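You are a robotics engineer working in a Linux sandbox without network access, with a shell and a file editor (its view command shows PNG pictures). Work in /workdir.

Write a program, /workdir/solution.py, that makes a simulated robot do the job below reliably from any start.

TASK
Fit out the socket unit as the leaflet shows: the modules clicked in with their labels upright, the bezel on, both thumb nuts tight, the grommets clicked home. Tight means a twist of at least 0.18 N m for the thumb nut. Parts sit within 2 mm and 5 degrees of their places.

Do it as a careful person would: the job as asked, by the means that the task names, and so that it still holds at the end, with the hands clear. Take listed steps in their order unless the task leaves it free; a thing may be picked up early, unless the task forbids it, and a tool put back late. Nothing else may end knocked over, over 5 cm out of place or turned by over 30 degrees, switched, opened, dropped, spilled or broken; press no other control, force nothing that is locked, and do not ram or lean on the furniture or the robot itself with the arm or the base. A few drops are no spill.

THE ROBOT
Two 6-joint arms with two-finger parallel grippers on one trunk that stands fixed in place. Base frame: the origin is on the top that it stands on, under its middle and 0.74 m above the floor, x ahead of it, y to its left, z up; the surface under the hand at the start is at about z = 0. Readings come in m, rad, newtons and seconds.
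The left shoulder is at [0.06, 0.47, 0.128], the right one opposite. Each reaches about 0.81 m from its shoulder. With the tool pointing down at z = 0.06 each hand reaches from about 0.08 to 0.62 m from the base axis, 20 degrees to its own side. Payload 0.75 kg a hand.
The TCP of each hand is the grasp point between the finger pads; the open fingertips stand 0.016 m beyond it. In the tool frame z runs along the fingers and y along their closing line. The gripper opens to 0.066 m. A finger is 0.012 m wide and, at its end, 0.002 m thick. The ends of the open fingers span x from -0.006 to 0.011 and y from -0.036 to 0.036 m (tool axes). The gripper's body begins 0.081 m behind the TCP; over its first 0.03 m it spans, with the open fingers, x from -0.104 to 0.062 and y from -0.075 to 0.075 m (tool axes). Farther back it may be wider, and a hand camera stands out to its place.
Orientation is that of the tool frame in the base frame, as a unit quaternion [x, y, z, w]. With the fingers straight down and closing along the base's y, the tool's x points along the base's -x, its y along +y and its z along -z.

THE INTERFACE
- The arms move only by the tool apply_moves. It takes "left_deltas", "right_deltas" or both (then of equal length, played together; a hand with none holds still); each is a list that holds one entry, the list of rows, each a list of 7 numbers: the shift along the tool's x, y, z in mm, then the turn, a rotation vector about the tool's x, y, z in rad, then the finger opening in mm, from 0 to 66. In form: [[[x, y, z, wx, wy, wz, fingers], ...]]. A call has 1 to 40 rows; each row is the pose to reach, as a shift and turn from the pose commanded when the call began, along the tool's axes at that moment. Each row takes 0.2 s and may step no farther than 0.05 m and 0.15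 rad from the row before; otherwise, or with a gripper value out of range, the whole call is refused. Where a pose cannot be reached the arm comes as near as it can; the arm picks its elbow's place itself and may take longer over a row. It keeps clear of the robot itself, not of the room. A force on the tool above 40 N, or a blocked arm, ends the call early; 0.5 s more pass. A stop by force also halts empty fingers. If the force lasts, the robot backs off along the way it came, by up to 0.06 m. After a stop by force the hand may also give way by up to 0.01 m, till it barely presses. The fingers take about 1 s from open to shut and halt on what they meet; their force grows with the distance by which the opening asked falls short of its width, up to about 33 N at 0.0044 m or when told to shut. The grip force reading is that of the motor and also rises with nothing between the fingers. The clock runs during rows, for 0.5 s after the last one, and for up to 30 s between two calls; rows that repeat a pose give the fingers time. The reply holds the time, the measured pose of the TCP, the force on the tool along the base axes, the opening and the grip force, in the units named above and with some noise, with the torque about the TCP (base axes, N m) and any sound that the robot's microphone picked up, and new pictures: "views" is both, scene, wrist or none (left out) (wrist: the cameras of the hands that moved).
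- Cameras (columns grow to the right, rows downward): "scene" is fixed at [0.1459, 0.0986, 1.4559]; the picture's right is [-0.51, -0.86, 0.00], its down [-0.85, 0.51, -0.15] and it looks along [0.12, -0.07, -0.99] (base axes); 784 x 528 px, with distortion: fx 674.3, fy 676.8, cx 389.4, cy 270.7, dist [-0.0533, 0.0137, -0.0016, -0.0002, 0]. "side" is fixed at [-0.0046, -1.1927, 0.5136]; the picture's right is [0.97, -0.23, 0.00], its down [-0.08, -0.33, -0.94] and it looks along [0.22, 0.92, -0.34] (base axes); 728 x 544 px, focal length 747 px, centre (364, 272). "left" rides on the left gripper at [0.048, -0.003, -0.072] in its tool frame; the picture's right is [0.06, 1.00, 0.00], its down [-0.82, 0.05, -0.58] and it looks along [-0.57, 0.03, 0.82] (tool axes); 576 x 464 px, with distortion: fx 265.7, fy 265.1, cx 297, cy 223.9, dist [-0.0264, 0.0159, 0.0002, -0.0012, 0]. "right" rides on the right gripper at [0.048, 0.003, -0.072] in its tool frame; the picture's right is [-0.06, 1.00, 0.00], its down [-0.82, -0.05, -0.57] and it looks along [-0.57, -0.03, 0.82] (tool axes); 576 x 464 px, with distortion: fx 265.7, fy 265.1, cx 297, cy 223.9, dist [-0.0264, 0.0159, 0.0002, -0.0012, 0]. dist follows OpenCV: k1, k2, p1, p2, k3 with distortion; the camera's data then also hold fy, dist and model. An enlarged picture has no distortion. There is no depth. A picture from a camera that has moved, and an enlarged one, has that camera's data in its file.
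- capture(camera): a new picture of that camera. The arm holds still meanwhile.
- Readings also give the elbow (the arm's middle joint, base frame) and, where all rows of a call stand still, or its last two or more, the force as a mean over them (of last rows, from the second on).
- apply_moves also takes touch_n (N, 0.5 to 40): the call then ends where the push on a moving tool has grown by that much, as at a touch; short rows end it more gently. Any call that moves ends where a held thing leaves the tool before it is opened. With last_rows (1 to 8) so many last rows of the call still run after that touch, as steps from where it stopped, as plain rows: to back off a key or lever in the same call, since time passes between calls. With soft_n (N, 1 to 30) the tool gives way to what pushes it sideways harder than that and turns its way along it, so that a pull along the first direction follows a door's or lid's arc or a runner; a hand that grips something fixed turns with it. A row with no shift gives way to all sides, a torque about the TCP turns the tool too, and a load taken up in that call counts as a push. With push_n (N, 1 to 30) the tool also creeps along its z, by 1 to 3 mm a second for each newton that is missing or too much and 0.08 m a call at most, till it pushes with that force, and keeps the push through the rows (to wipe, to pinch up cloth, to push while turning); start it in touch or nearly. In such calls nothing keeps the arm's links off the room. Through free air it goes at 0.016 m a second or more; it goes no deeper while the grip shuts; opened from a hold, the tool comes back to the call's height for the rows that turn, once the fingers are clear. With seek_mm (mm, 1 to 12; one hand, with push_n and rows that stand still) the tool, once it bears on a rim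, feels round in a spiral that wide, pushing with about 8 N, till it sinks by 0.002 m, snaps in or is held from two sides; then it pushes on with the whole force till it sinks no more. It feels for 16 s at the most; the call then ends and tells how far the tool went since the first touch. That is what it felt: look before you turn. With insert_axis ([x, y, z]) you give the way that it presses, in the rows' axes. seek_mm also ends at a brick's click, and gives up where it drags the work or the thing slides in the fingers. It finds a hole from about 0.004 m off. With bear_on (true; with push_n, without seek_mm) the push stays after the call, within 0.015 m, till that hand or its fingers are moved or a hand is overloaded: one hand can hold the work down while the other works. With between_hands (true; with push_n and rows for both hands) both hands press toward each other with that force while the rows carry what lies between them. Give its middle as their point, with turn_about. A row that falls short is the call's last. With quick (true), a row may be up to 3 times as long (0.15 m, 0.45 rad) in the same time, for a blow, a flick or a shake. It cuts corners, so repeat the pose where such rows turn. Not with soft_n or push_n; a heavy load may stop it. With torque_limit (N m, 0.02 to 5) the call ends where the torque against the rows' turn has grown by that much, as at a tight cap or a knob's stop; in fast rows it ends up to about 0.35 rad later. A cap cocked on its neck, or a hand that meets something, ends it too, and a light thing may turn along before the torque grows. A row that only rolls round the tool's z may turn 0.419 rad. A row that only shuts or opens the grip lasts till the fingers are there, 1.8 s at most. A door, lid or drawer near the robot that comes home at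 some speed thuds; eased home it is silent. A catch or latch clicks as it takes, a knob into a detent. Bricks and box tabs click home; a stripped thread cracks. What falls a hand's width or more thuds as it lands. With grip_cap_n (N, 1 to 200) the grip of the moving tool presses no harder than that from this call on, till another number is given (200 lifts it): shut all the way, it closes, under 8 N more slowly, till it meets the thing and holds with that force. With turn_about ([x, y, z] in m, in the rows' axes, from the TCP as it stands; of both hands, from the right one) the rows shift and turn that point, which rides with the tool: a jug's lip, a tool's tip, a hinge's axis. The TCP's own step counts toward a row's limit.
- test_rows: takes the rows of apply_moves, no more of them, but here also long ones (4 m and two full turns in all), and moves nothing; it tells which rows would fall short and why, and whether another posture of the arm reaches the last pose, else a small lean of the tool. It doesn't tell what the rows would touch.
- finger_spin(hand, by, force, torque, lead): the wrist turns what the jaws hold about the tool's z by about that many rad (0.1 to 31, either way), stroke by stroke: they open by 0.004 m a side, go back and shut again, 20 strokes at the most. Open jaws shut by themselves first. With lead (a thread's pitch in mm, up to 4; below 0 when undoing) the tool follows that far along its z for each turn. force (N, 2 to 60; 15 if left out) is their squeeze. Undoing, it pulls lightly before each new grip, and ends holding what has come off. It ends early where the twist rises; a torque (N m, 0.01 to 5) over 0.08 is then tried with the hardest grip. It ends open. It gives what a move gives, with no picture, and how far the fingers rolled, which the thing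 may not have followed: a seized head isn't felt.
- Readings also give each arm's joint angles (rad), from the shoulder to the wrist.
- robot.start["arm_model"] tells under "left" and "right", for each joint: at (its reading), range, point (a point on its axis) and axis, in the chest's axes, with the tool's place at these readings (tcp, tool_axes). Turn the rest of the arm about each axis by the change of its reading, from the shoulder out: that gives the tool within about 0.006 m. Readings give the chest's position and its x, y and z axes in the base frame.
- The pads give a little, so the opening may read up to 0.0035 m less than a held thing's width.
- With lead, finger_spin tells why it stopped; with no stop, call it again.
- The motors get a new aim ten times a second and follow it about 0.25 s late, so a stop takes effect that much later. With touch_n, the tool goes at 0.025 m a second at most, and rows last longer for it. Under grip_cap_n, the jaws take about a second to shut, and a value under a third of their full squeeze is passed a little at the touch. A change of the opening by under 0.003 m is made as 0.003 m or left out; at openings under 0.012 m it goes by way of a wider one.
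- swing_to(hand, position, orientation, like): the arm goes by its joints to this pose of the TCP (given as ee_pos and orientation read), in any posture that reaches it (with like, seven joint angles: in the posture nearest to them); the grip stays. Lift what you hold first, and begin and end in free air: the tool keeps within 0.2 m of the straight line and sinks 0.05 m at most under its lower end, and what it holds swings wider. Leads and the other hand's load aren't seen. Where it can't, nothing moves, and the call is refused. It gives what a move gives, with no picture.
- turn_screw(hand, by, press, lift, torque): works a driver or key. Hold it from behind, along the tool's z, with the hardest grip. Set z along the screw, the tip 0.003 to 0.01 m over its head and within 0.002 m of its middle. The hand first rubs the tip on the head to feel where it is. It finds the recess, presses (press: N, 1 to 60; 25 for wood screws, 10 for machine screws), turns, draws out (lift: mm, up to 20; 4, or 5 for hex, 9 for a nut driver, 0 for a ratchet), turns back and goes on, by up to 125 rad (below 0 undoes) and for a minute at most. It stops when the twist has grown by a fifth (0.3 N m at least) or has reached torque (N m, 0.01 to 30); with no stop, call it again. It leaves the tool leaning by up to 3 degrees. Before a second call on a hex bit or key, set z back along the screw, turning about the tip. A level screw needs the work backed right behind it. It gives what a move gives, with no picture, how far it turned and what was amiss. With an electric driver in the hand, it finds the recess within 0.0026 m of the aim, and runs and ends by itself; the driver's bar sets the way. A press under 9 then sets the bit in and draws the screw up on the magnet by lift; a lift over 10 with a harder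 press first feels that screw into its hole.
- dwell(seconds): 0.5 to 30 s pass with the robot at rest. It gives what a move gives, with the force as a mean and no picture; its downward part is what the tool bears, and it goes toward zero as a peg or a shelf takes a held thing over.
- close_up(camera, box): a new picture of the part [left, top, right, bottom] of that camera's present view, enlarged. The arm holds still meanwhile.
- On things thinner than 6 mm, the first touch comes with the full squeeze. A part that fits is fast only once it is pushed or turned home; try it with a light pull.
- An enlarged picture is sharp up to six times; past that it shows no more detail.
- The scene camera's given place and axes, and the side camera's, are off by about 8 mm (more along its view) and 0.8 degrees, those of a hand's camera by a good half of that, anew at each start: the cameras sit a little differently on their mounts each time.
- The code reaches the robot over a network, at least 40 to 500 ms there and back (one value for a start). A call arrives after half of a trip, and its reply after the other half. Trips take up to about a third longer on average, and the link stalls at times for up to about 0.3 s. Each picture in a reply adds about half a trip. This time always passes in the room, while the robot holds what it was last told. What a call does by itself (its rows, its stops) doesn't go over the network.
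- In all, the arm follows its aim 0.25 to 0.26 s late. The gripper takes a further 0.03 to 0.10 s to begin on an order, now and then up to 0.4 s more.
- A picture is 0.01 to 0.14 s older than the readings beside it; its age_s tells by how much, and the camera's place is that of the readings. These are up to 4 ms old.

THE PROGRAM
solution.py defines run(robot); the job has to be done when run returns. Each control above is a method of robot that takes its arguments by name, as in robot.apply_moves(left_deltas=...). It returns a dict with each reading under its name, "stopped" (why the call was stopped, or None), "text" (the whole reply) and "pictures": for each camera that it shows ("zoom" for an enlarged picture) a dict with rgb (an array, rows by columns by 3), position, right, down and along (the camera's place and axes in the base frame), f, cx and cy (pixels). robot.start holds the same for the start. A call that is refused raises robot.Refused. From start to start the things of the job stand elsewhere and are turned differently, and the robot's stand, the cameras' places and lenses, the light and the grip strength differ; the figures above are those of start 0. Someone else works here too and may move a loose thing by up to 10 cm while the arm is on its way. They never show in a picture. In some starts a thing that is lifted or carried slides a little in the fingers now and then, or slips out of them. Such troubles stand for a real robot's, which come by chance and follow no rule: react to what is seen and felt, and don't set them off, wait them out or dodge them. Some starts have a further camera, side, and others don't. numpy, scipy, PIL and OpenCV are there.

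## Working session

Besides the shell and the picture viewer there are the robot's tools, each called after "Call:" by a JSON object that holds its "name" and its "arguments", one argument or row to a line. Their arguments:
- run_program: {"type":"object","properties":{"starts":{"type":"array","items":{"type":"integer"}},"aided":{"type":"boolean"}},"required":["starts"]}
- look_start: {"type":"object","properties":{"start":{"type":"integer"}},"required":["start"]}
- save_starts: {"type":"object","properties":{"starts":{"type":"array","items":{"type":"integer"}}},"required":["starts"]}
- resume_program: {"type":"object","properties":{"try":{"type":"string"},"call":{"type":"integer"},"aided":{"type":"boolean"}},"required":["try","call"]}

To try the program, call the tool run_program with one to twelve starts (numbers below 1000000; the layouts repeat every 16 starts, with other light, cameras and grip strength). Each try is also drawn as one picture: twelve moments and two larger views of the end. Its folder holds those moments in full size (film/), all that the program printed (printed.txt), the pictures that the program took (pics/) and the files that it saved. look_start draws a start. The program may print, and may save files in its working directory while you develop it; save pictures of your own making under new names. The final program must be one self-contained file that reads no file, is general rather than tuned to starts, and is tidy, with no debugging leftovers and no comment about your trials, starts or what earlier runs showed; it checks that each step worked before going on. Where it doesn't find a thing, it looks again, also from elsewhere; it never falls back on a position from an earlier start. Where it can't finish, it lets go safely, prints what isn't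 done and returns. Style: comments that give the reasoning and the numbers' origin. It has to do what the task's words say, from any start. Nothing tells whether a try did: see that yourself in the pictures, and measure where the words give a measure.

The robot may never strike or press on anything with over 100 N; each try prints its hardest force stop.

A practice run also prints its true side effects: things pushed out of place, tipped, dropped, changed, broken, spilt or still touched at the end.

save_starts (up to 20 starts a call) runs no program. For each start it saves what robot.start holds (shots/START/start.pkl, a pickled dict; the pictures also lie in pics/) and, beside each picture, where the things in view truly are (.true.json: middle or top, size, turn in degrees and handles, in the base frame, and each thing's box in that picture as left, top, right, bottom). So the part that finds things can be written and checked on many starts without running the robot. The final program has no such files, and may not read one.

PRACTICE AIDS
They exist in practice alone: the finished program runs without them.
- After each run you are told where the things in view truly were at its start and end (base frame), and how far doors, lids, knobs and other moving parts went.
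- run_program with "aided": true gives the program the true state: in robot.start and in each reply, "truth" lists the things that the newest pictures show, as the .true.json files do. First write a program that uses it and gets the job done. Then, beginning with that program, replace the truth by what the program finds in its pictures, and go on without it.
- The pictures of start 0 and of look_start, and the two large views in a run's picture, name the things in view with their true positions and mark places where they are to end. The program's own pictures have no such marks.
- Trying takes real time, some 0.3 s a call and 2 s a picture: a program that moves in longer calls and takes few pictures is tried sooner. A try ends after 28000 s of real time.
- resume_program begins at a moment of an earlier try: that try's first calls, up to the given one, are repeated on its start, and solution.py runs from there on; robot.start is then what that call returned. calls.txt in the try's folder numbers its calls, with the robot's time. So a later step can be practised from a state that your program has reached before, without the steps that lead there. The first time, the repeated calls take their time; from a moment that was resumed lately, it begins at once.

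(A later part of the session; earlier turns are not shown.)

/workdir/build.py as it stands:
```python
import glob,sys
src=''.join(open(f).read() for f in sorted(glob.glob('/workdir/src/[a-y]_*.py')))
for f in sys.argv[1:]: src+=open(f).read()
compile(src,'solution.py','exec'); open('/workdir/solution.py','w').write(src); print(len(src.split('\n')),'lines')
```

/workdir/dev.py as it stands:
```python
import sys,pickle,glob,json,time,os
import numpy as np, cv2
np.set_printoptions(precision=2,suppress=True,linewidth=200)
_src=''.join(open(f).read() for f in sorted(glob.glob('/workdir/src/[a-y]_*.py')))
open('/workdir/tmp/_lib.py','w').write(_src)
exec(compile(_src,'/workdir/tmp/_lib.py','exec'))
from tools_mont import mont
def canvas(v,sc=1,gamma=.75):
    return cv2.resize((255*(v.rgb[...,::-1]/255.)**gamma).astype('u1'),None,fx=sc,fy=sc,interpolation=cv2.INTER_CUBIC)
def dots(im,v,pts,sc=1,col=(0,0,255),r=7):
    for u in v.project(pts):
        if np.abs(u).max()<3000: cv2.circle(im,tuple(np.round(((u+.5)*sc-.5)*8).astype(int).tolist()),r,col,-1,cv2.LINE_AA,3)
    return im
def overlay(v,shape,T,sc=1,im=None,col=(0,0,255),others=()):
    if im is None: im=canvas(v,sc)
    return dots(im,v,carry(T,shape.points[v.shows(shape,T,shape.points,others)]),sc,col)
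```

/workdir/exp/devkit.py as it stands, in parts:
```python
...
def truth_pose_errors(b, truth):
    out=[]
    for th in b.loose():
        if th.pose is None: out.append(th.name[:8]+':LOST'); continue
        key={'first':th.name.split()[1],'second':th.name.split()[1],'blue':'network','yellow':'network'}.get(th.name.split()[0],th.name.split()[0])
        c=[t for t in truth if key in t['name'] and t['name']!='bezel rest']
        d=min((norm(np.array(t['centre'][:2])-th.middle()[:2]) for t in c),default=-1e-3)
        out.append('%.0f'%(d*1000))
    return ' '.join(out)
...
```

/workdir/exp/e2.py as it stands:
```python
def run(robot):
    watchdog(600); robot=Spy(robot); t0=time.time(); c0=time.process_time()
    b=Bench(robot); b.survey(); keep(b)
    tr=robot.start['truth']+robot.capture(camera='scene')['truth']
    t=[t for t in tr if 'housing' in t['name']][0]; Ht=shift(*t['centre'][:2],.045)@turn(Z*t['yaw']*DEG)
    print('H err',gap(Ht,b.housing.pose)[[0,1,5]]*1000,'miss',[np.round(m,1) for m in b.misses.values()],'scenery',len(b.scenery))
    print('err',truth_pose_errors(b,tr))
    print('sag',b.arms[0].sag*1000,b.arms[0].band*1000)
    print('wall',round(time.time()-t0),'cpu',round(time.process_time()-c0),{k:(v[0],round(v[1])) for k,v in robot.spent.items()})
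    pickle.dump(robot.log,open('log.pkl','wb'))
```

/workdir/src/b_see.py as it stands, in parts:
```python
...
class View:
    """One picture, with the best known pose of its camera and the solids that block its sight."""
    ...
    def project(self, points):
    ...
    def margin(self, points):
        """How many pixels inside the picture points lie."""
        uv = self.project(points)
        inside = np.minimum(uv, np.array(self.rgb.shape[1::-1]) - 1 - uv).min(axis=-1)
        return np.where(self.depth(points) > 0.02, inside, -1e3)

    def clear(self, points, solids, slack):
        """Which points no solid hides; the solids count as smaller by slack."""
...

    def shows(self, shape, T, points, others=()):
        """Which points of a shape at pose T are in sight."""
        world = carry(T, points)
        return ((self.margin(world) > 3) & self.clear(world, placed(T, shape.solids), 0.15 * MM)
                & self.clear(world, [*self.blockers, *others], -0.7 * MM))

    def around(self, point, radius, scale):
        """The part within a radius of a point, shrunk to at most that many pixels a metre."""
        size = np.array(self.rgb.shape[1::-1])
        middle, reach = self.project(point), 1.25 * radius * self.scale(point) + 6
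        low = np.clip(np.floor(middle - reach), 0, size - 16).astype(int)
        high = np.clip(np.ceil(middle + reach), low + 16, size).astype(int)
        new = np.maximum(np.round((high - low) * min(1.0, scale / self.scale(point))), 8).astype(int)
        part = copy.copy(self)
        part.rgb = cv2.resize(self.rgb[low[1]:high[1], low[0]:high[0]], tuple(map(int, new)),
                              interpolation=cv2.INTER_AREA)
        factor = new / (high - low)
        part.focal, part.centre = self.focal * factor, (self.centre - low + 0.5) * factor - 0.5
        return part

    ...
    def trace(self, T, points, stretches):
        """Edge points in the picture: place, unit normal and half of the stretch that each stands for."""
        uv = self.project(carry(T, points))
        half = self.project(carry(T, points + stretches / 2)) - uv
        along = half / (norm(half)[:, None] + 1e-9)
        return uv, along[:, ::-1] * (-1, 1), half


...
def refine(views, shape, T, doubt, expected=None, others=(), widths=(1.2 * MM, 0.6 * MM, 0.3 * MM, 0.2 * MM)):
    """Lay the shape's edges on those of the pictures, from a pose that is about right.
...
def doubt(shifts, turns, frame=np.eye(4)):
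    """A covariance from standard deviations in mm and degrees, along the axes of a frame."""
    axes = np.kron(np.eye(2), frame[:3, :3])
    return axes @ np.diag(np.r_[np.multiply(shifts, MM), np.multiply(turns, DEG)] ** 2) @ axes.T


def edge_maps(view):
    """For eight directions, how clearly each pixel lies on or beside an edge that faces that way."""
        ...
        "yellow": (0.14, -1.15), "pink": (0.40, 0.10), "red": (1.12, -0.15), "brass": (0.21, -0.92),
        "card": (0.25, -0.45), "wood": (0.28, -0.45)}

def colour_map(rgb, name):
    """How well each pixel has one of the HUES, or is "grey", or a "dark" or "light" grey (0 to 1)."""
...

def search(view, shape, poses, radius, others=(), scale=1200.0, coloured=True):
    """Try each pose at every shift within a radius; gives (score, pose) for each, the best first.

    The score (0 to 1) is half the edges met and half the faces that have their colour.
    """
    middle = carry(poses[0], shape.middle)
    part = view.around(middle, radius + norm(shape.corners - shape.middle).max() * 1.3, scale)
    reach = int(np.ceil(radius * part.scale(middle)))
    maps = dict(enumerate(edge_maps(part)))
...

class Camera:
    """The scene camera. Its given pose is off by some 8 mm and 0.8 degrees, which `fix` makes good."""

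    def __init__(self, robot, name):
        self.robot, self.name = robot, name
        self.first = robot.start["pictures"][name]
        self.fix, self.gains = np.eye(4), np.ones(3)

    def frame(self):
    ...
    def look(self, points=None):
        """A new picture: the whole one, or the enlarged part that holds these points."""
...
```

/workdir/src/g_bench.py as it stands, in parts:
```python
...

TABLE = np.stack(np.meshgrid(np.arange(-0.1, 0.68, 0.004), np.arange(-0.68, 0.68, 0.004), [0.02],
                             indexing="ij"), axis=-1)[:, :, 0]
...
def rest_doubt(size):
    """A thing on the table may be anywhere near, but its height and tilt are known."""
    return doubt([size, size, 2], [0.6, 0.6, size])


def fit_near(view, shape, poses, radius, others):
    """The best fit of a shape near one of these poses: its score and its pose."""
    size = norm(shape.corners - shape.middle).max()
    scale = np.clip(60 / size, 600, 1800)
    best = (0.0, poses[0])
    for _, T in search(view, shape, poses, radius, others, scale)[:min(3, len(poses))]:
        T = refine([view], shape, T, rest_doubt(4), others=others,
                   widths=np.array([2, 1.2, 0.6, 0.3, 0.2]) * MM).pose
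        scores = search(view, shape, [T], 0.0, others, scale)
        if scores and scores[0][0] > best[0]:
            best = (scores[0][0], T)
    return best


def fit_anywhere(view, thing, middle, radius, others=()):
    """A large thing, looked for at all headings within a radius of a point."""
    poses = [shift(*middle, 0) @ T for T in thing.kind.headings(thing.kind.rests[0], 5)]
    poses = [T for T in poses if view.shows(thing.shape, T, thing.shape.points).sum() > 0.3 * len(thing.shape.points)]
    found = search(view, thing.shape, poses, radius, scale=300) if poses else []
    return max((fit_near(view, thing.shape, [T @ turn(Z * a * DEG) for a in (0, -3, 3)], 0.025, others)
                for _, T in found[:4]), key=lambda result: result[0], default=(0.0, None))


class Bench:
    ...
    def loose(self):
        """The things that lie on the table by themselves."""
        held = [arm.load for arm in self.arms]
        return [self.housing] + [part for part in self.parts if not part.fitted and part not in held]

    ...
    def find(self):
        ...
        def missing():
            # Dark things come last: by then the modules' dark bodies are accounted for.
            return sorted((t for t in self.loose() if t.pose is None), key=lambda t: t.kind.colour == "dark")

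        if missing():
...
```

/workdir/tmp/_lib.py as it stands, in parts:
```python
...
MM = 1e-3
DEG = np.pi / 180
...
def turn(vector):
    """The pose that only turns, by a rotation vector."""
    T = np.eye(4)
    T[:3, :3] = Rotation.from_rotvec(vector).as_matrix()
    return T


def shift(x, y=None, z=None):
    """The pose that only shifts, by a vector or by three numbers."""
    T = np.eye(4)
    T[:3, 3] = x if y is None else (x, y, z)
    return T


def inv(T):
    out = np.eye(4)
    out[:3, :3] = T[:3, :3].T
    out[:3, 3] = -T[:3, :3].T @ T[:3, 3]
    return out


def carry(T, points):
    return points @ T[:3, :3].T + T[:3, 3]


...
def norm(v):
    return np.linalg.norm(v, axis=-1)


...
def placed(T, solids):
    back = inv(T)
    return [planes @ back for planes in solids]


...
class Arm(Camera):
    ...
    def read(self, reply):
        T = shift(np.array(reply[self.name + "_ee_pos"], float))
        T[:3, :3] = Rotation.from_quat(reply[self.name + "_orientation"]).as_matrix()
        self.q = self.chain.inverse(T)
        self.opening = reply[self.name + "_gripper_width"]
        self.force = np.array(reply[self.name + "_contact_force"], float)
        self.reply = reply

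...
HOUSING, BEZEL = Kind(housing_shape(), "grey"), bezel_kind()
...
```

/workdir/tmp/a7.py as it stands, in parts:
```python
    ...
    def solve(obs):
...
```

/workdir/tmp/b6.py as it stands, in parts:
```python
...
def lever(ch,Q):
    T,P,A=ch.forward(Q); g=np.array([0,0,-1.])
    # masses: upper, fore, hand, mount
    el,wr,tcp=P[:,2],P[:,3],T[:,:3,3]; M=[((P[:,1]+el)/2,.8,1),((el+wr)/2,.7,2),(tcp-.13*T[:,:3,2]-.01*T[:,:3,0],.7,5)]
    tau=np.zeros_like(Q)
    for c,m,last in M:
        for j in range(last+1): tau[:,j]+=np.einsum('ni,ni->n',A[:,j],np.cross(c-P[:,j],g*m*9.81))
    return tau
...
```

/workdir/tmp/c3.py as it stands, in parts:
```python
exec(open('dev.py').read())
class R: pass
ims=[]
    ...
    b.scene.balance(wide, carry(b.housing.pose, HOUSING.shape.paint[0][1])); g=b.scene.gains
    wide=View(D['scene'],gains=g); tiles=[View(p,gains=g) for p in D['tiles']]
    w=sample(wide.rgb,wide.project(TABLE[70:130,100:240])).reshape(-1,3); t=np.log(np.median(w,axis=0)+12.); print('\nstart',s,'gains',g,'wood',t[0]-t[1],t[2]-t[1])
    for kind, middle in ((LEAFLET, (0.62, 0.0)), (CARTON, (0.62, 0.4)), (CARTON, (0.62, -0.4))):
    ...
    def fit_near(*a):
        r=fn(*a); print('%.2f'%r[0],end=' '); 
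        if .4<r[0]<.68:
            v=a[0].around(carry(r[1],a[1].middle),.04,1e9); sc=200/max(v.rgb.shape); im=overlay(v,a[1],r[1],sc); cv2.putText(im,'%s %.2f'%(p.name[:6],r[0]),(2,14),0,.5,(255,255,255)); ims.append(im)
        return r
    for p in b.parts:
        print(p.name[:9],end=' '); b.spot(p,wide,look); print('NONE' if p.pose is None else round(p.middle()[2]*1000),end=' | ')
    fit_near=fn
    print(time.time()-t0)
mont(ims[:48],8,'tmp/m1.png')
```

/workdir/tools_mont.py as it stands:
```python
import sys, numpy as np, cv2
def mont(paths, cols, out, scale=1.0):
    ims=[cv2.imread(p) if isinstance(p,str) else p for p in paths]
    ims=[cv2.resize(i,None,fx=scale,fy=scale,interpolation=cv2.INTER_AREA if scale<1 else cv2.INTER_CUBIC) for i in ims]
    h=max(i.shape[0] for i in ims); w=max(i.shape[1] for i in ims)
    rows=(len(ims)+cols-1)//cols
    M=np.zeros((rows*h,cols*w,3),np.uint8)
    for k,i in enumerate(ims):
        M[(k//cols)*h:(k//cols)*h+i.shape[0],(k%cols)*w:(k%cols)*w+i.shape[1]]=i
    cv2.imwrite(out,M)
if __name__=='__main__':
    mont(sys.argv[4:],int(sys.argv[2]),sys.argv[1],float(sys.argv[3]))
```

View /workdir/tmp/m1.png

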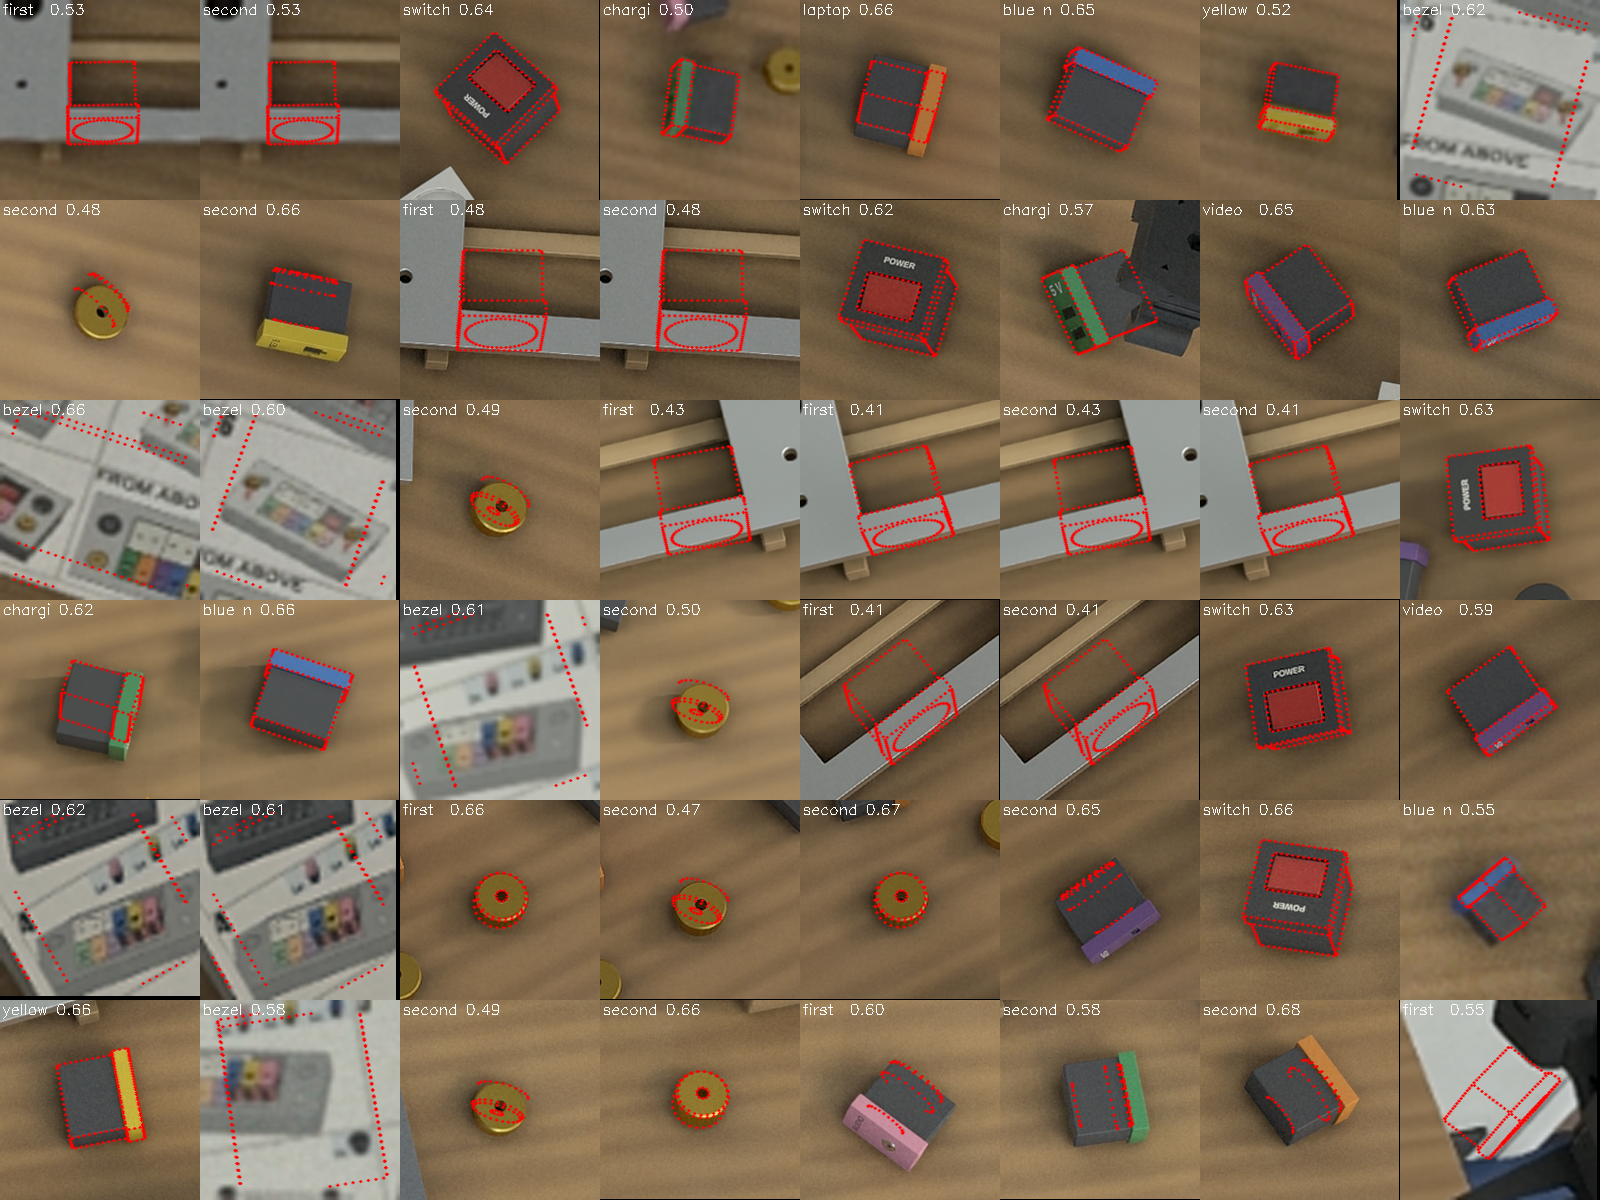

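```bash
cd /workdir; python - <<'E'
s=open('src/b_see.py').read()
a=s.index('def search('); b=s.index('class Camera')
s=s[:a]+'''def search(view, shape, poses, radius, others=(), scale=1200.0, alone=False):
    """Try each pose at every shift within a radius; gives (score, pose) for each, the best first.

    The score (0 to 1) is the mean of the share of edges met, of faces that have their colour and,
    for a thing that lies alone on the table, of bare wood round it. What is hidden counts as 0.3.
    """
    middle = carry(poses[0], shape.middle)
    part = view.around(middle, radius + norm(shape.corners - shape.middle).max() * 1.3, scale)
    reach = int(np.ceil(radius * part.scale(middle)))
    rim_width = 2 + 2 * MM * part.scale(middle)
    maps = dict(enumerate(edge_maps(part)))
    maps.update({name: colour_map(cv2.blur(part.rgb, (3, 3)), name) for name in {"wood", *dict(shape.paint)}})
    side = 2 * reach + 1
    windows = {key: np.lib.stride_tricks.sliding_window_view(np.pad(image, reach, constant_values=0.1),
                                                             (side, side))
               for key, image in maps.items()}

    def total(key, uv):
        column, row = np.clip(np.round(uv).astype(int), 0, np.array(part.rgb.shape[1::-1]) - 1).T
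        return windows[key][row, column].sum(axis=0)

    results = []
    for T in poses:
        facing = part.faces(shape, T, shape.points)
        seen = facing & part.open_to(carry(T, shape.points), others)
        if seen.sum() < 12:
            continue
        uv, normal, _ = part.trace(T, shape.points[seen], shape.stretches[seen])
        way = np.round(np.arctan2(normal[:, 1], normal[:, 0]) / (np.pi / 8)).astype(int) % 8
        terms = [sum(total(k, uv[way == k]) for k in range(8)) / len(uv)]
        shares = []
        for name, points in shape.paint:
            points = points[part.shows(shape, T, points, others)]
            if len(points):
                shares.append((np.sqrt(len(points)), total(name, part.project(carry(T, points))) / len(points)))
        if shares:
            terms.append(sum(w * s for w, s in shares) / sum(w for w, _ in shares))
        if alone:
            terms.append(total("wood", halo(part.project(carry(T, shape.corners)), rim_width)) / 32)
        score = 0.3 + (sum(terms) / len(terms) - 0.3) * seen.sum() / facing.sum()
        row, column = np.unravel_index(score.argmax(), score.shape)
        # The shift in the picture is taken as a shift across the table.
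        spot = carry(T, shape.middle)
        here = part.project(spot)
        slope = np.stack([part.project(spot + MM * axis) - here for axis in (X, Y)], axis=1) / MM
        step = np.linalg.solve(slope.T @ slope + 1e3 * np.eye(2), slope.T @ (column - reach, row - reach))
        results.append((float(score[row, column]), shift(*step, 0) @ T))
    return sorted(results, key=lambda result: -result[0])


def halo(uv, width):
    """32 points that lie that far outside the outline of some points in a picture."""
    ring = cv2.convexHull(uv.astype(np.float32))[:, 0].astype(float)
    sides = np.roll(ring, -1, axis=0) - ring
    lengths = norm(sides) + 1e-9
    way = (np.arange(32) + 0.5) / 32 * lengths.sum()
    k = np.searchsorted(np.cumsum(lengths), way)
    along = sides[k] / lengths[k, None]
    return ring[k] + along * (way - np.cumsum(lengths)[k] + lengths[k])[:, None] + width * along[:, ::-1] * (1, -1)


'''+s[b:]
a=s.index('    def shows('); b=s.index('    def around(')
s=s[:a]+'''    def faces(self, shape, T, points):
        """Which points of a shape at pose T aren't hidden by the shape itself."""
        return self.clear(carry(T, points), placed(T, shape.solids), 0.15 * MM)

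    def open_to(self, points, others=()):
        """Which points lie in the picture, and behind nothing else."""
        return (self.margin(points) > 3) & self.clear(points, [*self.blockers, *others], -0.7 * MM)

    def shows(self, shape, T, points, others=()):
        return self.faces(shape, T, points) & self.open_to(carry(T, points), others)

'''+s[b:]
s=s.replace('"wood": (0.28, -0.45)','"wood": (0.22, -0.38)')
open('src/b_see.py','w').write(s)
s=open('src/g_bench.py').read()
a=s.index('def fit_near('); b=s.index('def fit_anywhere')
s=s[:a]+'''def fit_near(view, shape, poses, radius, others):
    """The best fit of a shape near one of these poses on the table: its score and its pose."""
    size = norm(shape.corners - shape.middle).max()
    scale, alone = np.clip(60 / size, 600, 1800), size < 0.05
    others = [planes for planes in others if view.hides(planes, carry(poses[0], shape.middle), size + radius)]
    best = (0.0, poses[0])
    for _, T in search(view, shape, poses, radius, others, scale, alone)[:3]:
        T = refine([view], shape, T, rest_doubt(4), others=others,
                   widths=np.array([2, 1.2, 0.6, 0.3, 0.2]) * MM).pose
        best = max([best, *search(view, shape, [T], 0.0, others, scale, alone)], key=lambda result: result[0])
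    return best


'''+s[b:]
s=s.replace('''            return sorted((t for t in self.loose() if t.pose is None), key=lambda t: t.kind.colour == "dark")''','''            return sorted((t for t in self.loose() if t.pose is None),
                          key=lambda t: (t.kind not in (HOUSING, BEZEL), t.kind.colour == "dark"))''')
s=s.replace("# Dark things come last: by then the modules' dark bodies are accounted for.","# Large things come first and dark ones last, when the modules' dark bodies are accounted for.")
open('src/g_bench.py','w').write(s)
s=open('src/b_see.py').read()
s=s.replace('''    def faces(self''','''    def hides(self, planes, point, radius):
        """Whether a solid may hide anything within a radius of a point."""
        return not self.clear(point[None], [planes], -radius)[0]

    def faces(self''')
open('src/b_see.py','w').write(s)
s=open('tmp/c3.py').read()
s=s.replace("    wide=View(D['scene'],gains=g); tiles=[View(p,gains=g) for p in D['tiles']]\n","""    t=D['truth'][0]; Ht=shift(*t['centre'][:2],.045)@turn(Z*t['yaw']*DEG); b.housing.pose=Ht
    view=look(carry(Ht,HOUSING.shape.corners*1.4)); lever = np.eye(6); lever[:3, 3:] = np.cross(np.eye(3), Ht[:3, 3] - view.pose[:3, 3]).T
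    _, pose = fit_near(view, HOUSING.shape, [Ht @ turn(Z * a * DEG) for a in (0, -2, 2)], 0.04, ())
    seen = refine([view], HOUSING.shape, pose, lever @ doubt([8, 8, 12], [0.6] * 3) @ lever.T, Ht); b.scene.fix=Ht@inv(seen.pose)
    wide=b.scene.view(D['scene']); tiles=[b.scene.view(p) for p in D['tiles']]
""").replace("for p in b.parts:","for p in sorted(b.parts,key=lambda p:p.kind is not BEZEL):").replace(".4<r[0]<.68",".45<r[0]<.72 and p.kind is not BEZEL").replace("print(time.time()-t0)\nmont","print(time.time()-t0); print(truth_pose_errors(b,D['truth']))\nmont").replace("class R: pass","exec(open('exp/devkit.py').read())\nclass R: pass")
open('tmp/c3.py','w').write(s)
E
timeout 500 python tmp/c3.py 16 17 18 19 20 21 22 23
```

```text
start 16 gains [0.98 0.99 1.02] wood 0.2204000653684588 -0.3392157225669634
bezel 0.90 0.63 0.73 0.90 0.90 19 | first mai 0.83 22 | second ma 0.84 20 | switch mo 0.75 19 | charging  0.64 10 | laptop mo 0.72 9 | video mod 0.80 9 | blue netw 0.74 8 | yellow ne 0.65 10 | audio mod 0.81 9 | first thu 0.78 8 | second th 0.52 0.77 7 | first gro 0.82 15 | second gr 0.76 14 | 13.701937437057495Traceback (most recent call last):
  File "/workdir/tmp/c3.py", line 28, in <module>
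    print(time.time()-t0); print(truth_pose_errors(b,D['truth']))
                                 ~~~~~~~~~~~~~~~~~^^^^^^^^^^^^^^
  File "<string>", line 32, in truth_pose_errors
IndexError: list index out of range
```

View /workdir/tmp/m1.png

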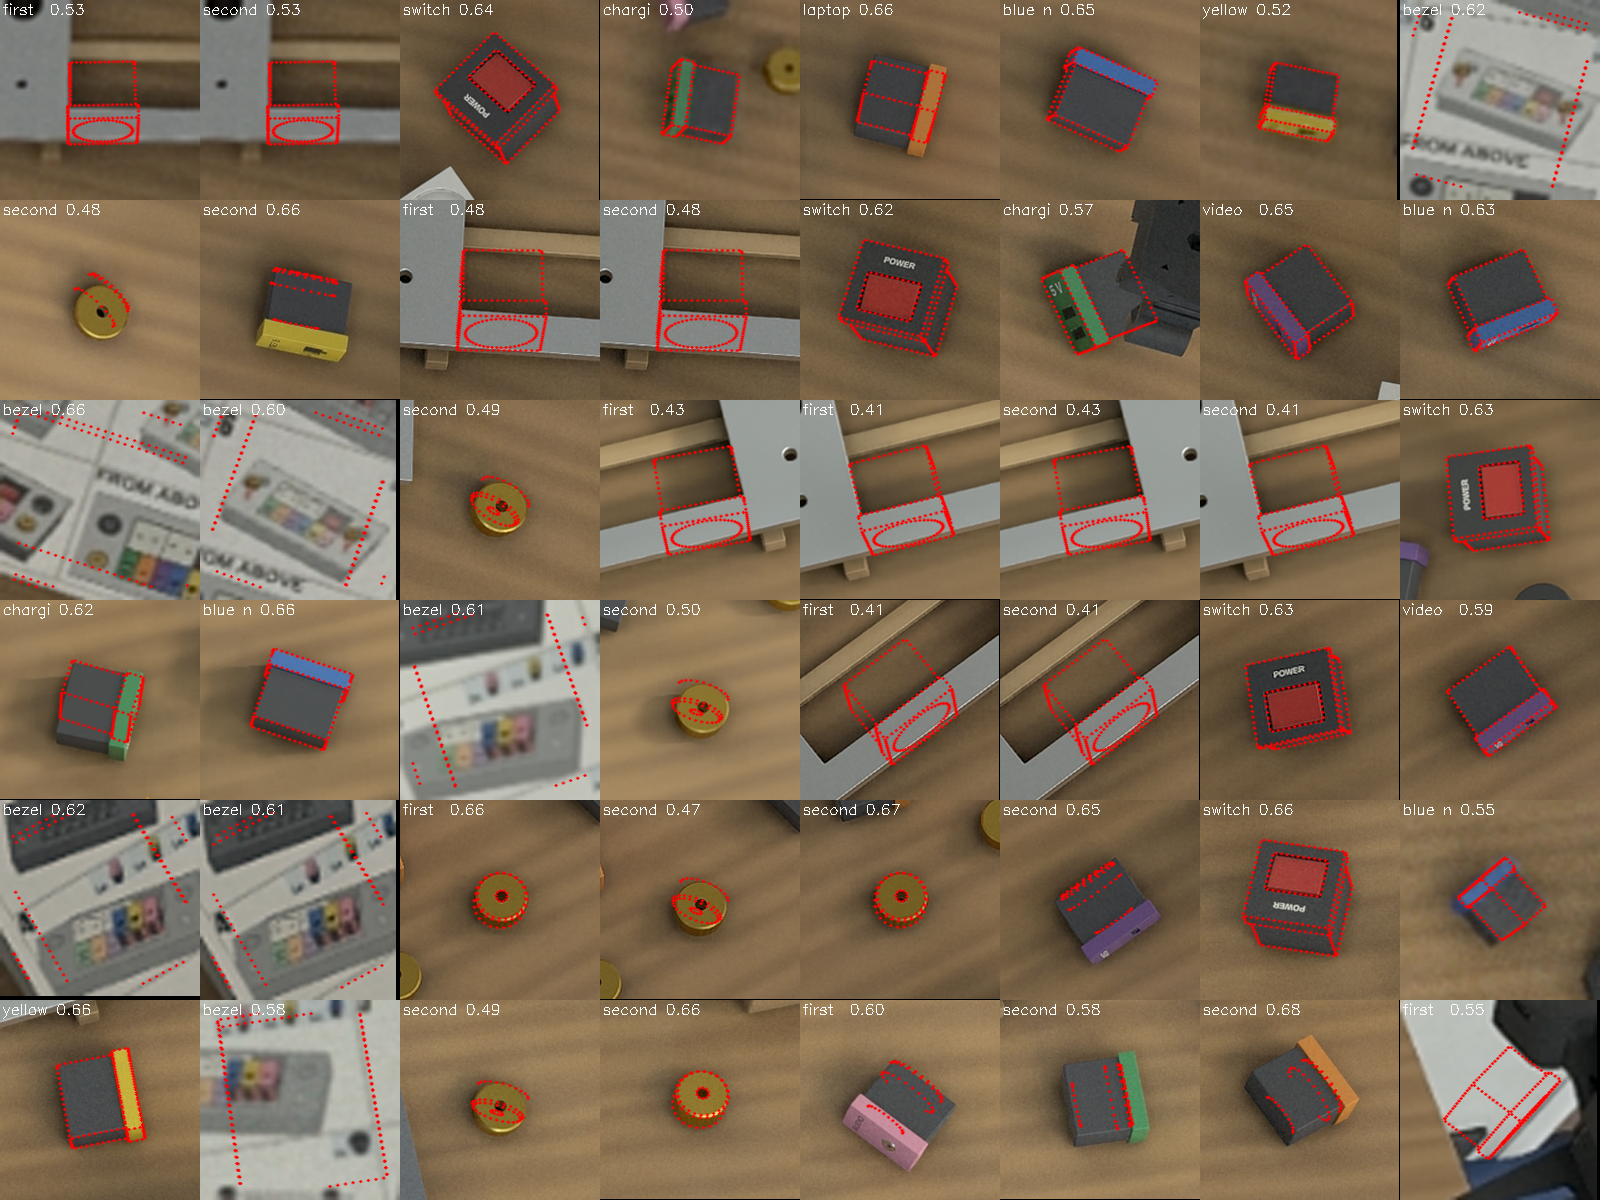

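```bash
cd /workdir; python - <<'E'
s=open('src/b_see.py').read()
a=s.index('        terms = [sum(total(k'); b=s.index('        row, column = np.unravel_index(score.argmax()')
s=s[:a]+'''        terms = [(1, sum(total(k, uv[way == k]) for k in range(8)) / len(uv))]
        for name, points in shape.paint:
            points = points[part.shows(shape, T, points, others)]
            if len(points):
                terms.append((min(1, len(points) / 12), total(name, part.project(carry(T, points))) / len(points)))
        if alone:
            terms.append((1, total("wood", halo(part.project(carry(T, shape.corners)), rim_width)) / 32))
        score = np.exp(sum(w * np.log(share + 0.01) for w, share in terms) / sum(w for w, _ in terms))
        score = 0.3 + (score - 0.3) * seen.sum() / facing.sum()
'''+s[b:]
s=s.replace('''The score (0 to 1) is the mean of the share of edges met, of faces that have their colour and,
    for a thing that lies alone on the table, of bare wood round it. What is hidden counts as 0.3.''','''The score (0 to 1) is the geometric mean of the shares of edges met, of faces that have their
    colours and, for a thing alone on the table, of bare wood round it. What is hidden counts as 0.3.''')
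open('src/b_see.py','w').write(s)
s=open('exp/devkit.py').read()
s=s.replace("key={'first':th.name.split()[1],'second':th.name.split()[1],'blue':'network','yellow':'network'}.get(th.name.split()[0],th.name.split()[0])","w=th.name.split(); key=w[1] if w[0] in('first','second','blue','yellow') else w[0]")
open('exp/devkit.py','w').write(s)
E
sed -i 's/\.45<r\[0\]<\.72/.4<r[0]<.68/' tmp/c3.py
timeout 500 python tmp/c3.py 16 17 18 19 20 21 22 23
```

```text
start 16 gains [0.98 0.99 1.02] wood 0.2204000653684588 -0.3392157225669634
bezel 0.91 0.74 0.91 0.91 0.91 19 | first mai 0.80 22 | second ma 0.85 20 | switch mo 0.75 19 | charging  0.61 10 | laptop mo 0.73 9 | video mod 0.82 10 | blue netw 0.71 8 | yellow ne 0.63 10 | audio mod 0.84 9 | first thu 0.78 8 | second th 0.51 0.78 7 | first gro 0.83 15 | second gr 0.77 14 | 14.109732389450073
0 1 1 1 2 1 1 1 1 1 1 2 2 1 1

start 17 gains [0.98 1.   1.02] wood 0.158224005214894 -0.3364722366212134
bezel 0.90 0.90 0.73 0.73 0.92 21 | first mai 0.81 22 | second ma 0.81 21 | switch mo 0.75 18 | charging  0.60 NONE | laptop mo 0.82 8 | video mod 0.74 9 | blue netw 0.68 9 | yellow ne 0.21 0.25 0.81 6 | audio mod 0.75 12 | first thu 0.78 7 | second th 0.52 0.79 6 | first gro 0.80 14 | second gr 0.82 14 | 14.79098629951477
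0 3 2 3 charging:LOST 2 3 2 5 1 2 2 3 3 2

start 18 gains [1. 1. 1.] wood 0.2231435513142097 -0.3502024294331152
bezel 0.88 0.88 0.71 0.71 0.88 19 | first mai 0.38 0.83 22 | second ma 0.38 0.81 22 | switch mo 0.77 18 | charging  0.67 8 | laptop mo 0.77 9 | video mod 0.78 10 | blue netw 0.71 10 | yellow ne 0.82 8 | audio mod 0.82 9 | first thu 0.81 8 | second th 0.52 0.80 8 | first gro 0.81 14 | second gr 0.81 14 | 13.2484290599823
0 1 2 1 1 1 1 1 1 0 1 1 1 2 1

start 19 gains [1.04 0.99 0.97] wood 0.19574457712609483 -0.31508104663989567
bezel 0.80 0.80 0.60 0.60 0.80 19 | first mai 0.75 21 | second ma 0.82 19 | switch mo 0.73 20 | charging  0.73 7 | laptop mo 0.77 10 | video mod 0.64 11 | blue netw 0.71 9 | yellow ne 0.22 0.22 0.80 8 | audio mod 0.73 8 | first thu 0.71 8 | second th 0.52 0.74 8 | first gro 0.83 15 | second gr 0.82 15 | 13.848287105560303
0 1 1 1 0 1 1 1 1 1 0 1 1 1 1

start 20 gains [0.99 1.01 1.  ] wood 0.2301775779715891 -0.34830669426821625
bezel 0.89 0.89 0.72 0.72 0.89 21 | first mai 0.79 23 | second ma 0.77 21 | switch mo 0.79 18 | charging  0.76 8 | laptop mo 0.85 8 | video mod 0.77 10 | blue netw 0.61 23 | yellow ne 0.22 0.17 0.73 10 | audio mod 0.84 8 | first thu 0.78 8 | second th 0.51 0.74 7 | first gro 0.80 15 | second gr 0.80 14 | 15.148558378219604
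0 1 1 3 1 3 1 4 1 1 2 2 2 2 3

start 21 gains [0.98 1.   1.02] wood 0.1823215567939549 -0.34719619998418816
bezel 0.89 0.72 0.89 0.49 0.89 20 | first mai 0.38 0.69 21 | second ma 0.38 0.13 0.82 19 | switch mo 0.75 19 | charging  0.73 8 | laptop mo 0.85 9 | video mod 0.82 9 | blue netw 0.81 7 | yellow ne 0.19 0.83 10 | audio mod 0.84 8 | first thu 0.77 7 | second th 0.57 0.77 6 | first gro 0.85 15 | second gr 0.84 15 | 14.217504739761353
0 2 3 2 1 0 3 3 1 2 1 0 1 1 2

start 22 gains [1.01 0.98 1.01] wood 0.16507975035944877 -0.33135713595444205
bezel 0.90 0.90 0.72 0.90 0.90 20 | first mai 0.85 20 | second ma 0.85 20 | switch mo 0.75 18 | charging  0.74 9 | laptop mo 0.85 8 | video mod 0.75 8 | blue netw 0.75 10 | yellow ne 0.20 0.81 7 | audio mod 0.81 8 | first thu 0.78 7 | second th 0.55 0.76 6 | first gro 0.83 15 | second gr 0.82 15 | 12.750104427337646
0 3 2 1 3 2 1 1 4 2 3 1 2 3 3

start 23 gains [1.02 0.99 0.98] wood 0.24397763821705176 -0.3604414267342091
bezel 0.87 0.87 0.49 0.49 0.87 19 | first mai 0.87 18 | second ma 0.77 20 | switch mo 0.80 20 | charging  0.73 11 | laptop mo 0.81 9 | video mod 0.68 11 | blue netw 0.73 9 | yellow ne 0.19 0.24 0.79 9 | audio mod 0.76 9 | first thu 0.75 7 | second th 0.54 0.75 8 | first gro 0.82 14 | second gr 0.83 13 | 13.802221298217773
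0 2 3 1 2 1 2 3 2 3 2 1 2 2 3
```

View /workdir/tmp/m1.png

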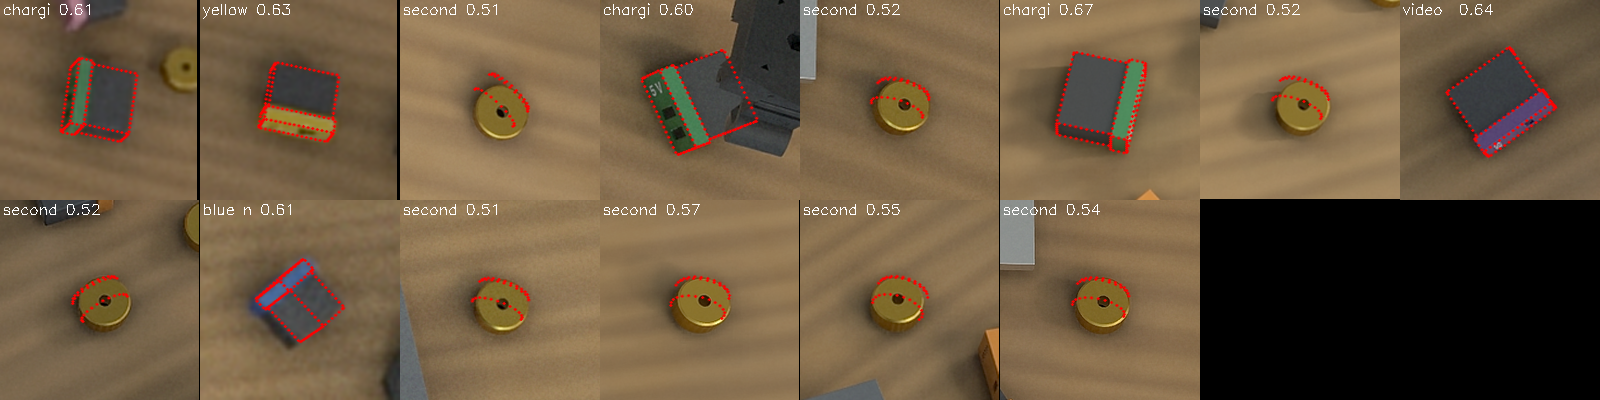

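```bash
cd /workdir; sed -i 's/np.arange(-0.68, 0.68, 0.004), \[0.02\]/np.arange(-0.68, 0.68, 0.004), [0.014]/' src/g_bench.py; python build.py exp/devkit.py exp/e2.py
```

```text
1364 lines
```

Call:
{"name": "run_program", "arguments": {
  "starts": [16,19,20],
  "aided": true
}}

```text
start 16: the program ran to its end; ended at 239 s after 101 calls; force stops 0; side effects: none; picture: runs/007_start16/film.png
truly, at the start (base frame, m): socket unit housing middle [0.206, -0.048, 0.033], turned 140.0 degrees; bezel middle [0.458, 0.002, 0.019], turned -80.0 degrees; mains socket module middle [0.275, 0.257, 0.02], turned -133.0 degrees; mains socket module middle [0.38, 0.399, 0.02], turned -103.0 degrees; switch module middle [0.354, 0.246, 0.02], turned 59.0 degrees; charging module middle [0.387, -0.336, 0.011], turned -89.0 degrees; laptop module middle [0.476, -0.189, 0.011], turned 85.0 degrees; video module middle [0.458, 0.206, 0.011], turned -99.0 degrees; network module middle [0.241, -0.355, 0.011], turned 166.0 degrees; network module middle [0.248, -0.265, 0.011], turned -1.0 degrees; audio module middle [0.463, -0.319, 0.011], turned -67.0 degrees; thumb nut middle [0.127, -0.274, 0.007], turned 79.0 degrees; cable grommet middle [0.527, 0.295, 0.014], turned -19.0 degrees; thumb nut middle [0.42, -0.388, 0.007], turned 173.0 degrees; cable grommet middle [0.294, 0.121, 0.014], turned 79.0 degrees; bezel rest middle [0.458, 0.002, 0.007], turned -80.0 degrees
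truly, at the end (base frame, m): socket unit housing middle [0.206, -0.048, 0.033], turned 140.0 degrees; bezel middle [0.458, 0.002, 0.019], turned -80.0 degrees; mains socket module middle [0.275, 0.257, 0.02], turned -133.0 degrees; mains socket module middle [0.38, 0.399, 0.02], turned -103.0 degrees; switch module middle [0.354, 0.246, 0.02], turned 59.0 degrees; charging module middle [0.387, -0.336, 0.011], turned -89.0 degrees; laptop module middle [0.476, -0.189, 0.011], turned 85.0 degrees; video module middle [0.458, 0.206, 0.011], turned -99.0 degrees; network module middle [0.241, -0.355, 0.011], turned 166.0 degrees; network module middle [0.248, -0.265, 0.011], turned -1.0 degrees; audio module middle [0.463, -0.319, 0.011], turned -67.0 degrees; thumb nut middle [0.127, -0.274, 0.007], turned 79.0 degrees; cable grommet middle [0.527, 0.295, 0.014], turned -19.0 degrees; thumb nut middle [0.42, -0.388, 0.007], turned 173.0 degrees; cable grommet middle [0.294, 0.121, 0.014], turned 79.0 degrees
H err [-3.66  0.88 -3.42] miss [array([1.7, 1.4, 1. , 1.7, 0.6, 1.8, 0.9, 0.8, 2.2]), array([2. , 0.6, 0.3, 1.2, 0.6, 1. , 1. , 0.6, 1.7])] scenery 4
err 4 3 1 3 5 6 2 6 5 6 5 7 6 2 3
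sag [-0.82  6.41  8.56  1.9  -0.25 -0.13] [2.   9.03 7.8  4.91 3.65 1.33]
wall 114 cpu 24 {'swing_to': (2, 1), 'capture': (8, 6), 'close_up': (32, 24), 'apply_moves': (41, 52), 'dwell': (18, 6)}

start 19: the program crashed; ended at 8 s after 4 calls; force stops 0; side effects: none; picture: runs/007_start19/film.png
truly, at the start (base frame, m): socket unit housing middle [0.176, -0.069, 0.033], turned -88.0 degrees; bezel middle [0.443, 0.035, 0.019], turned -82.0 degrees; mains socket module middle [0.377, 0.245, 0.02], turned 48.0 degrees; mains socket module middle [0.133, 0.144, 0.02], turned 52.0 degrees; switch module middle [0.204, 0.386, 0.02], turned -108.0 degrees; charging module middle [0.472, -0.408, 0.011], turned -67.0 degrees; laptop module middle [0.402, -0.168, 0.011], turned 78.0 degrees; video module middle [0.136, 0.256, 0.011], turned 6.0 degrees; network module middle [0.485, -0.242, 0.011], turned 99.0 degrees; network module middle [0.374, -0.31, 0.011], turned 103.0 degrees; audio module middle [0.273, -0.367, 0.011], turned -167.0 degrees; thumb nut middle [0.328, -0.148, 0.007], turned -82.0 degrees; cable grommet middle [0.295, 0.135, 0.014], turned 7.0 degrees; thumb nut middle [0.337, -0.222, 0.007], turned -56.0 degrees; cable grommet middle [0.511, 0.336, 0.014], turned -96.0 degrees; bezel rest middle [0.443, 0.035, 0.007], turned -82.0 degrees
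truly, at the end (base frame, m): socket unit housing middle [0.176, -0.069, 0.033], turned -88.0 degrees; bezel middle [0.443, 0.035, 0.019], turned -82.0 degrees; mains socket module middle [0.377, 0.245, 0.02], turned 48.0 degrees; mains socket module middle [0.133, 0.144, 0.02], turned 52.0 degrees; switch module middle [0.204, 0.386, 0.02], turned -108.0 degrees; charging module middle [0.472, -0.408, 0.011], turned -67.0 degrees; laptop module middle [0.402, -0.168, 0.011], turned 78.0 degrees; video module middle [0.136, 0.256, 0.011], turned 6.0 degrees; network module middle [0.485, -0.242, 0.011], turned 99.0 degrees; network module middle [0.374, -0.31, 0.011], turned 103.0 degrees; audio module middle [0.273, -0.367, 0.011], turned -167.0 degrees; thumb nut middle [0.328, -0.148, 0.007], turned -82.0 degrees; cable grommet middle [0.295, 0.135, 0.014], turned 7.0 degrees; thumb nut middle [0.337, -0.222, 0.007], turned -56.0 degrees; cable grommet middle [0.511, 0.336, 0.014], turned -96.0 degrees
Traceback (most recent call last):
  File "solution.py", line 1356, in run
    b=Bench(robot); b.survey(); keep(b)
                    ~~~~~~~~^^
  File "solution.py", line 1247, in survey
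    raise Mishap("the housing wasn't found")
<run_path>.Mishap: the housing wasn't found

start 20: the program ran to its end; ended at 238 s after 104 calls; force stops 0; side effects: none; picture: runs/007_start20/film.png
truly, at the start (base frame, m): socket unit housing middle [0.128, 0.05, 0.033], turned -90.0 degrees; bezel middle [0.406, -0.023, 0.019], turned -83.0 degrees; mains socket module middle [0.056, 0.238, 0.02], turned 152.0 degrees; mains socket module middle [0.244, 0.345, 0.02], turned -175.0 degrees; switch module middle [0.474, 0.185, 0.02], turned 70.0 degrees; charging module middle [0.28, -0.159, 0.011], turned 87.0 degrees; laptop module middle [0.428, -0.401, 0.011], turned 109.0 degrees; video module middle [0.358, 0.208, 0.011], turned -2.0 degrees; network module middle [0.159, -0.325, 0.011], turned -152.0 degrees; network module middle [0.274, 0.049, 0.011], turned 90.0 degrees; audio module middle [0.318, -0.259, 0.011], turned -51.0 degrees; thumb nut middle [0.466, -0.264, 0.007], turned -158.0 degrees; cable grommet middle [0.443, 0.365, 0.014], turned -153.0 degrees; thumb nut middle [0.175, -0.131, 0.007], turned -161.0 degrees; cable grommet middle [0.366, 0.269, 0.014], turned -97.0 degrees; bezel rest middle [0.406, -0.023, 0.007], turned -83.0 degrees
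truly, at the end (base frame, m): socket unit housing middle [0.128, 0.05, 0.033], turned -90.0 degrees; bezel middle [0.406, -0.023, 0.019], turned -83.0 degrees; mains socket module middle [0.056, 0.238, 0.02], turned 152.0 degrees; mains socket module middle [0.244, 0.345, 0.02], turned -175.0 degrees; switch module middle [0.474, 0.185, 0.02], turned 70.0 degrees; charging module middle [0.28, -0.159, 0.011], turned 87.0 degrees; laptop module middle [0.428, -0.401, 0.011], turned 109.0 degrees; video module middle [0.358, 0.208, 0.011], turned -2.0 degrees; network module middle [0.159, -0.325, 0.011], turned -152.0 degrees; network module middle [0.274, 0.049, 0.011], turned 90.0 degrees; audio module middle [0.318, -0.259, 0.011], turned -51.0 degrees; thumb nut middle [0.466, -0.264, 0.007], turned -158.0 degrees; cable grommet middle [0.443, 0.365, 0.014], turned -153.0 degrees; thumb nut middle [0.175, -0.131, 0.007], turned -161.0 degrees; cable grommet middle [0.366, 0.269, 0.014], turned -97.0 degrees
H err [10.07 -0.8   9.75] miss [array([1.3, 0.3, 1.5, 0.8, 1.4, 1.2, 2.2, 0.7, 1.2]), array([0.4, 1.1, 1.9, 0.9, 0.3, 1.6, 1. , 1. , 1.6])] scenery 4
err 10 8 9 10 11 12 9 11 9 12 9 10 10 9 9
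sag [ 2.52  6.97  7.59 -2.32 -0.19  2.41] [1.97 6.05 6.39 4.22 3.41 4.2 ]
wall 112 cpu 26 {'swing_to': (2, 1), 'capture': (8, 5), 'close_up': (34, 22), 'apply_moves': (42, 52), 'dwell': (18, 6)}
```

```bash
cd /workdir; ls runs/007_start19 runs/007_start19/pics; cat runs/007_start19/calls.txt | cut -c1-200; python tools_mont.py tmp/m1.png 2 0.8 $(ls runs/007_start19/pics/*.png | tail -2)
```

```text
runs/007_start19:
calls.txt
film
film.png
pics
printed.txt
solution.py

runs/007_start19/pics:
000_left.json
000_left.png
000_right.json
000_right.png
000_scene.json
000_scene.png
000_side.json
000_side.png
003_scene.json
003_scene.png
004_zoom.json
004_zoom.png
1 2.1 s swing_to
2 3.7 s swing_to
3 3.8 s capture
4 8.1 s close_up
```

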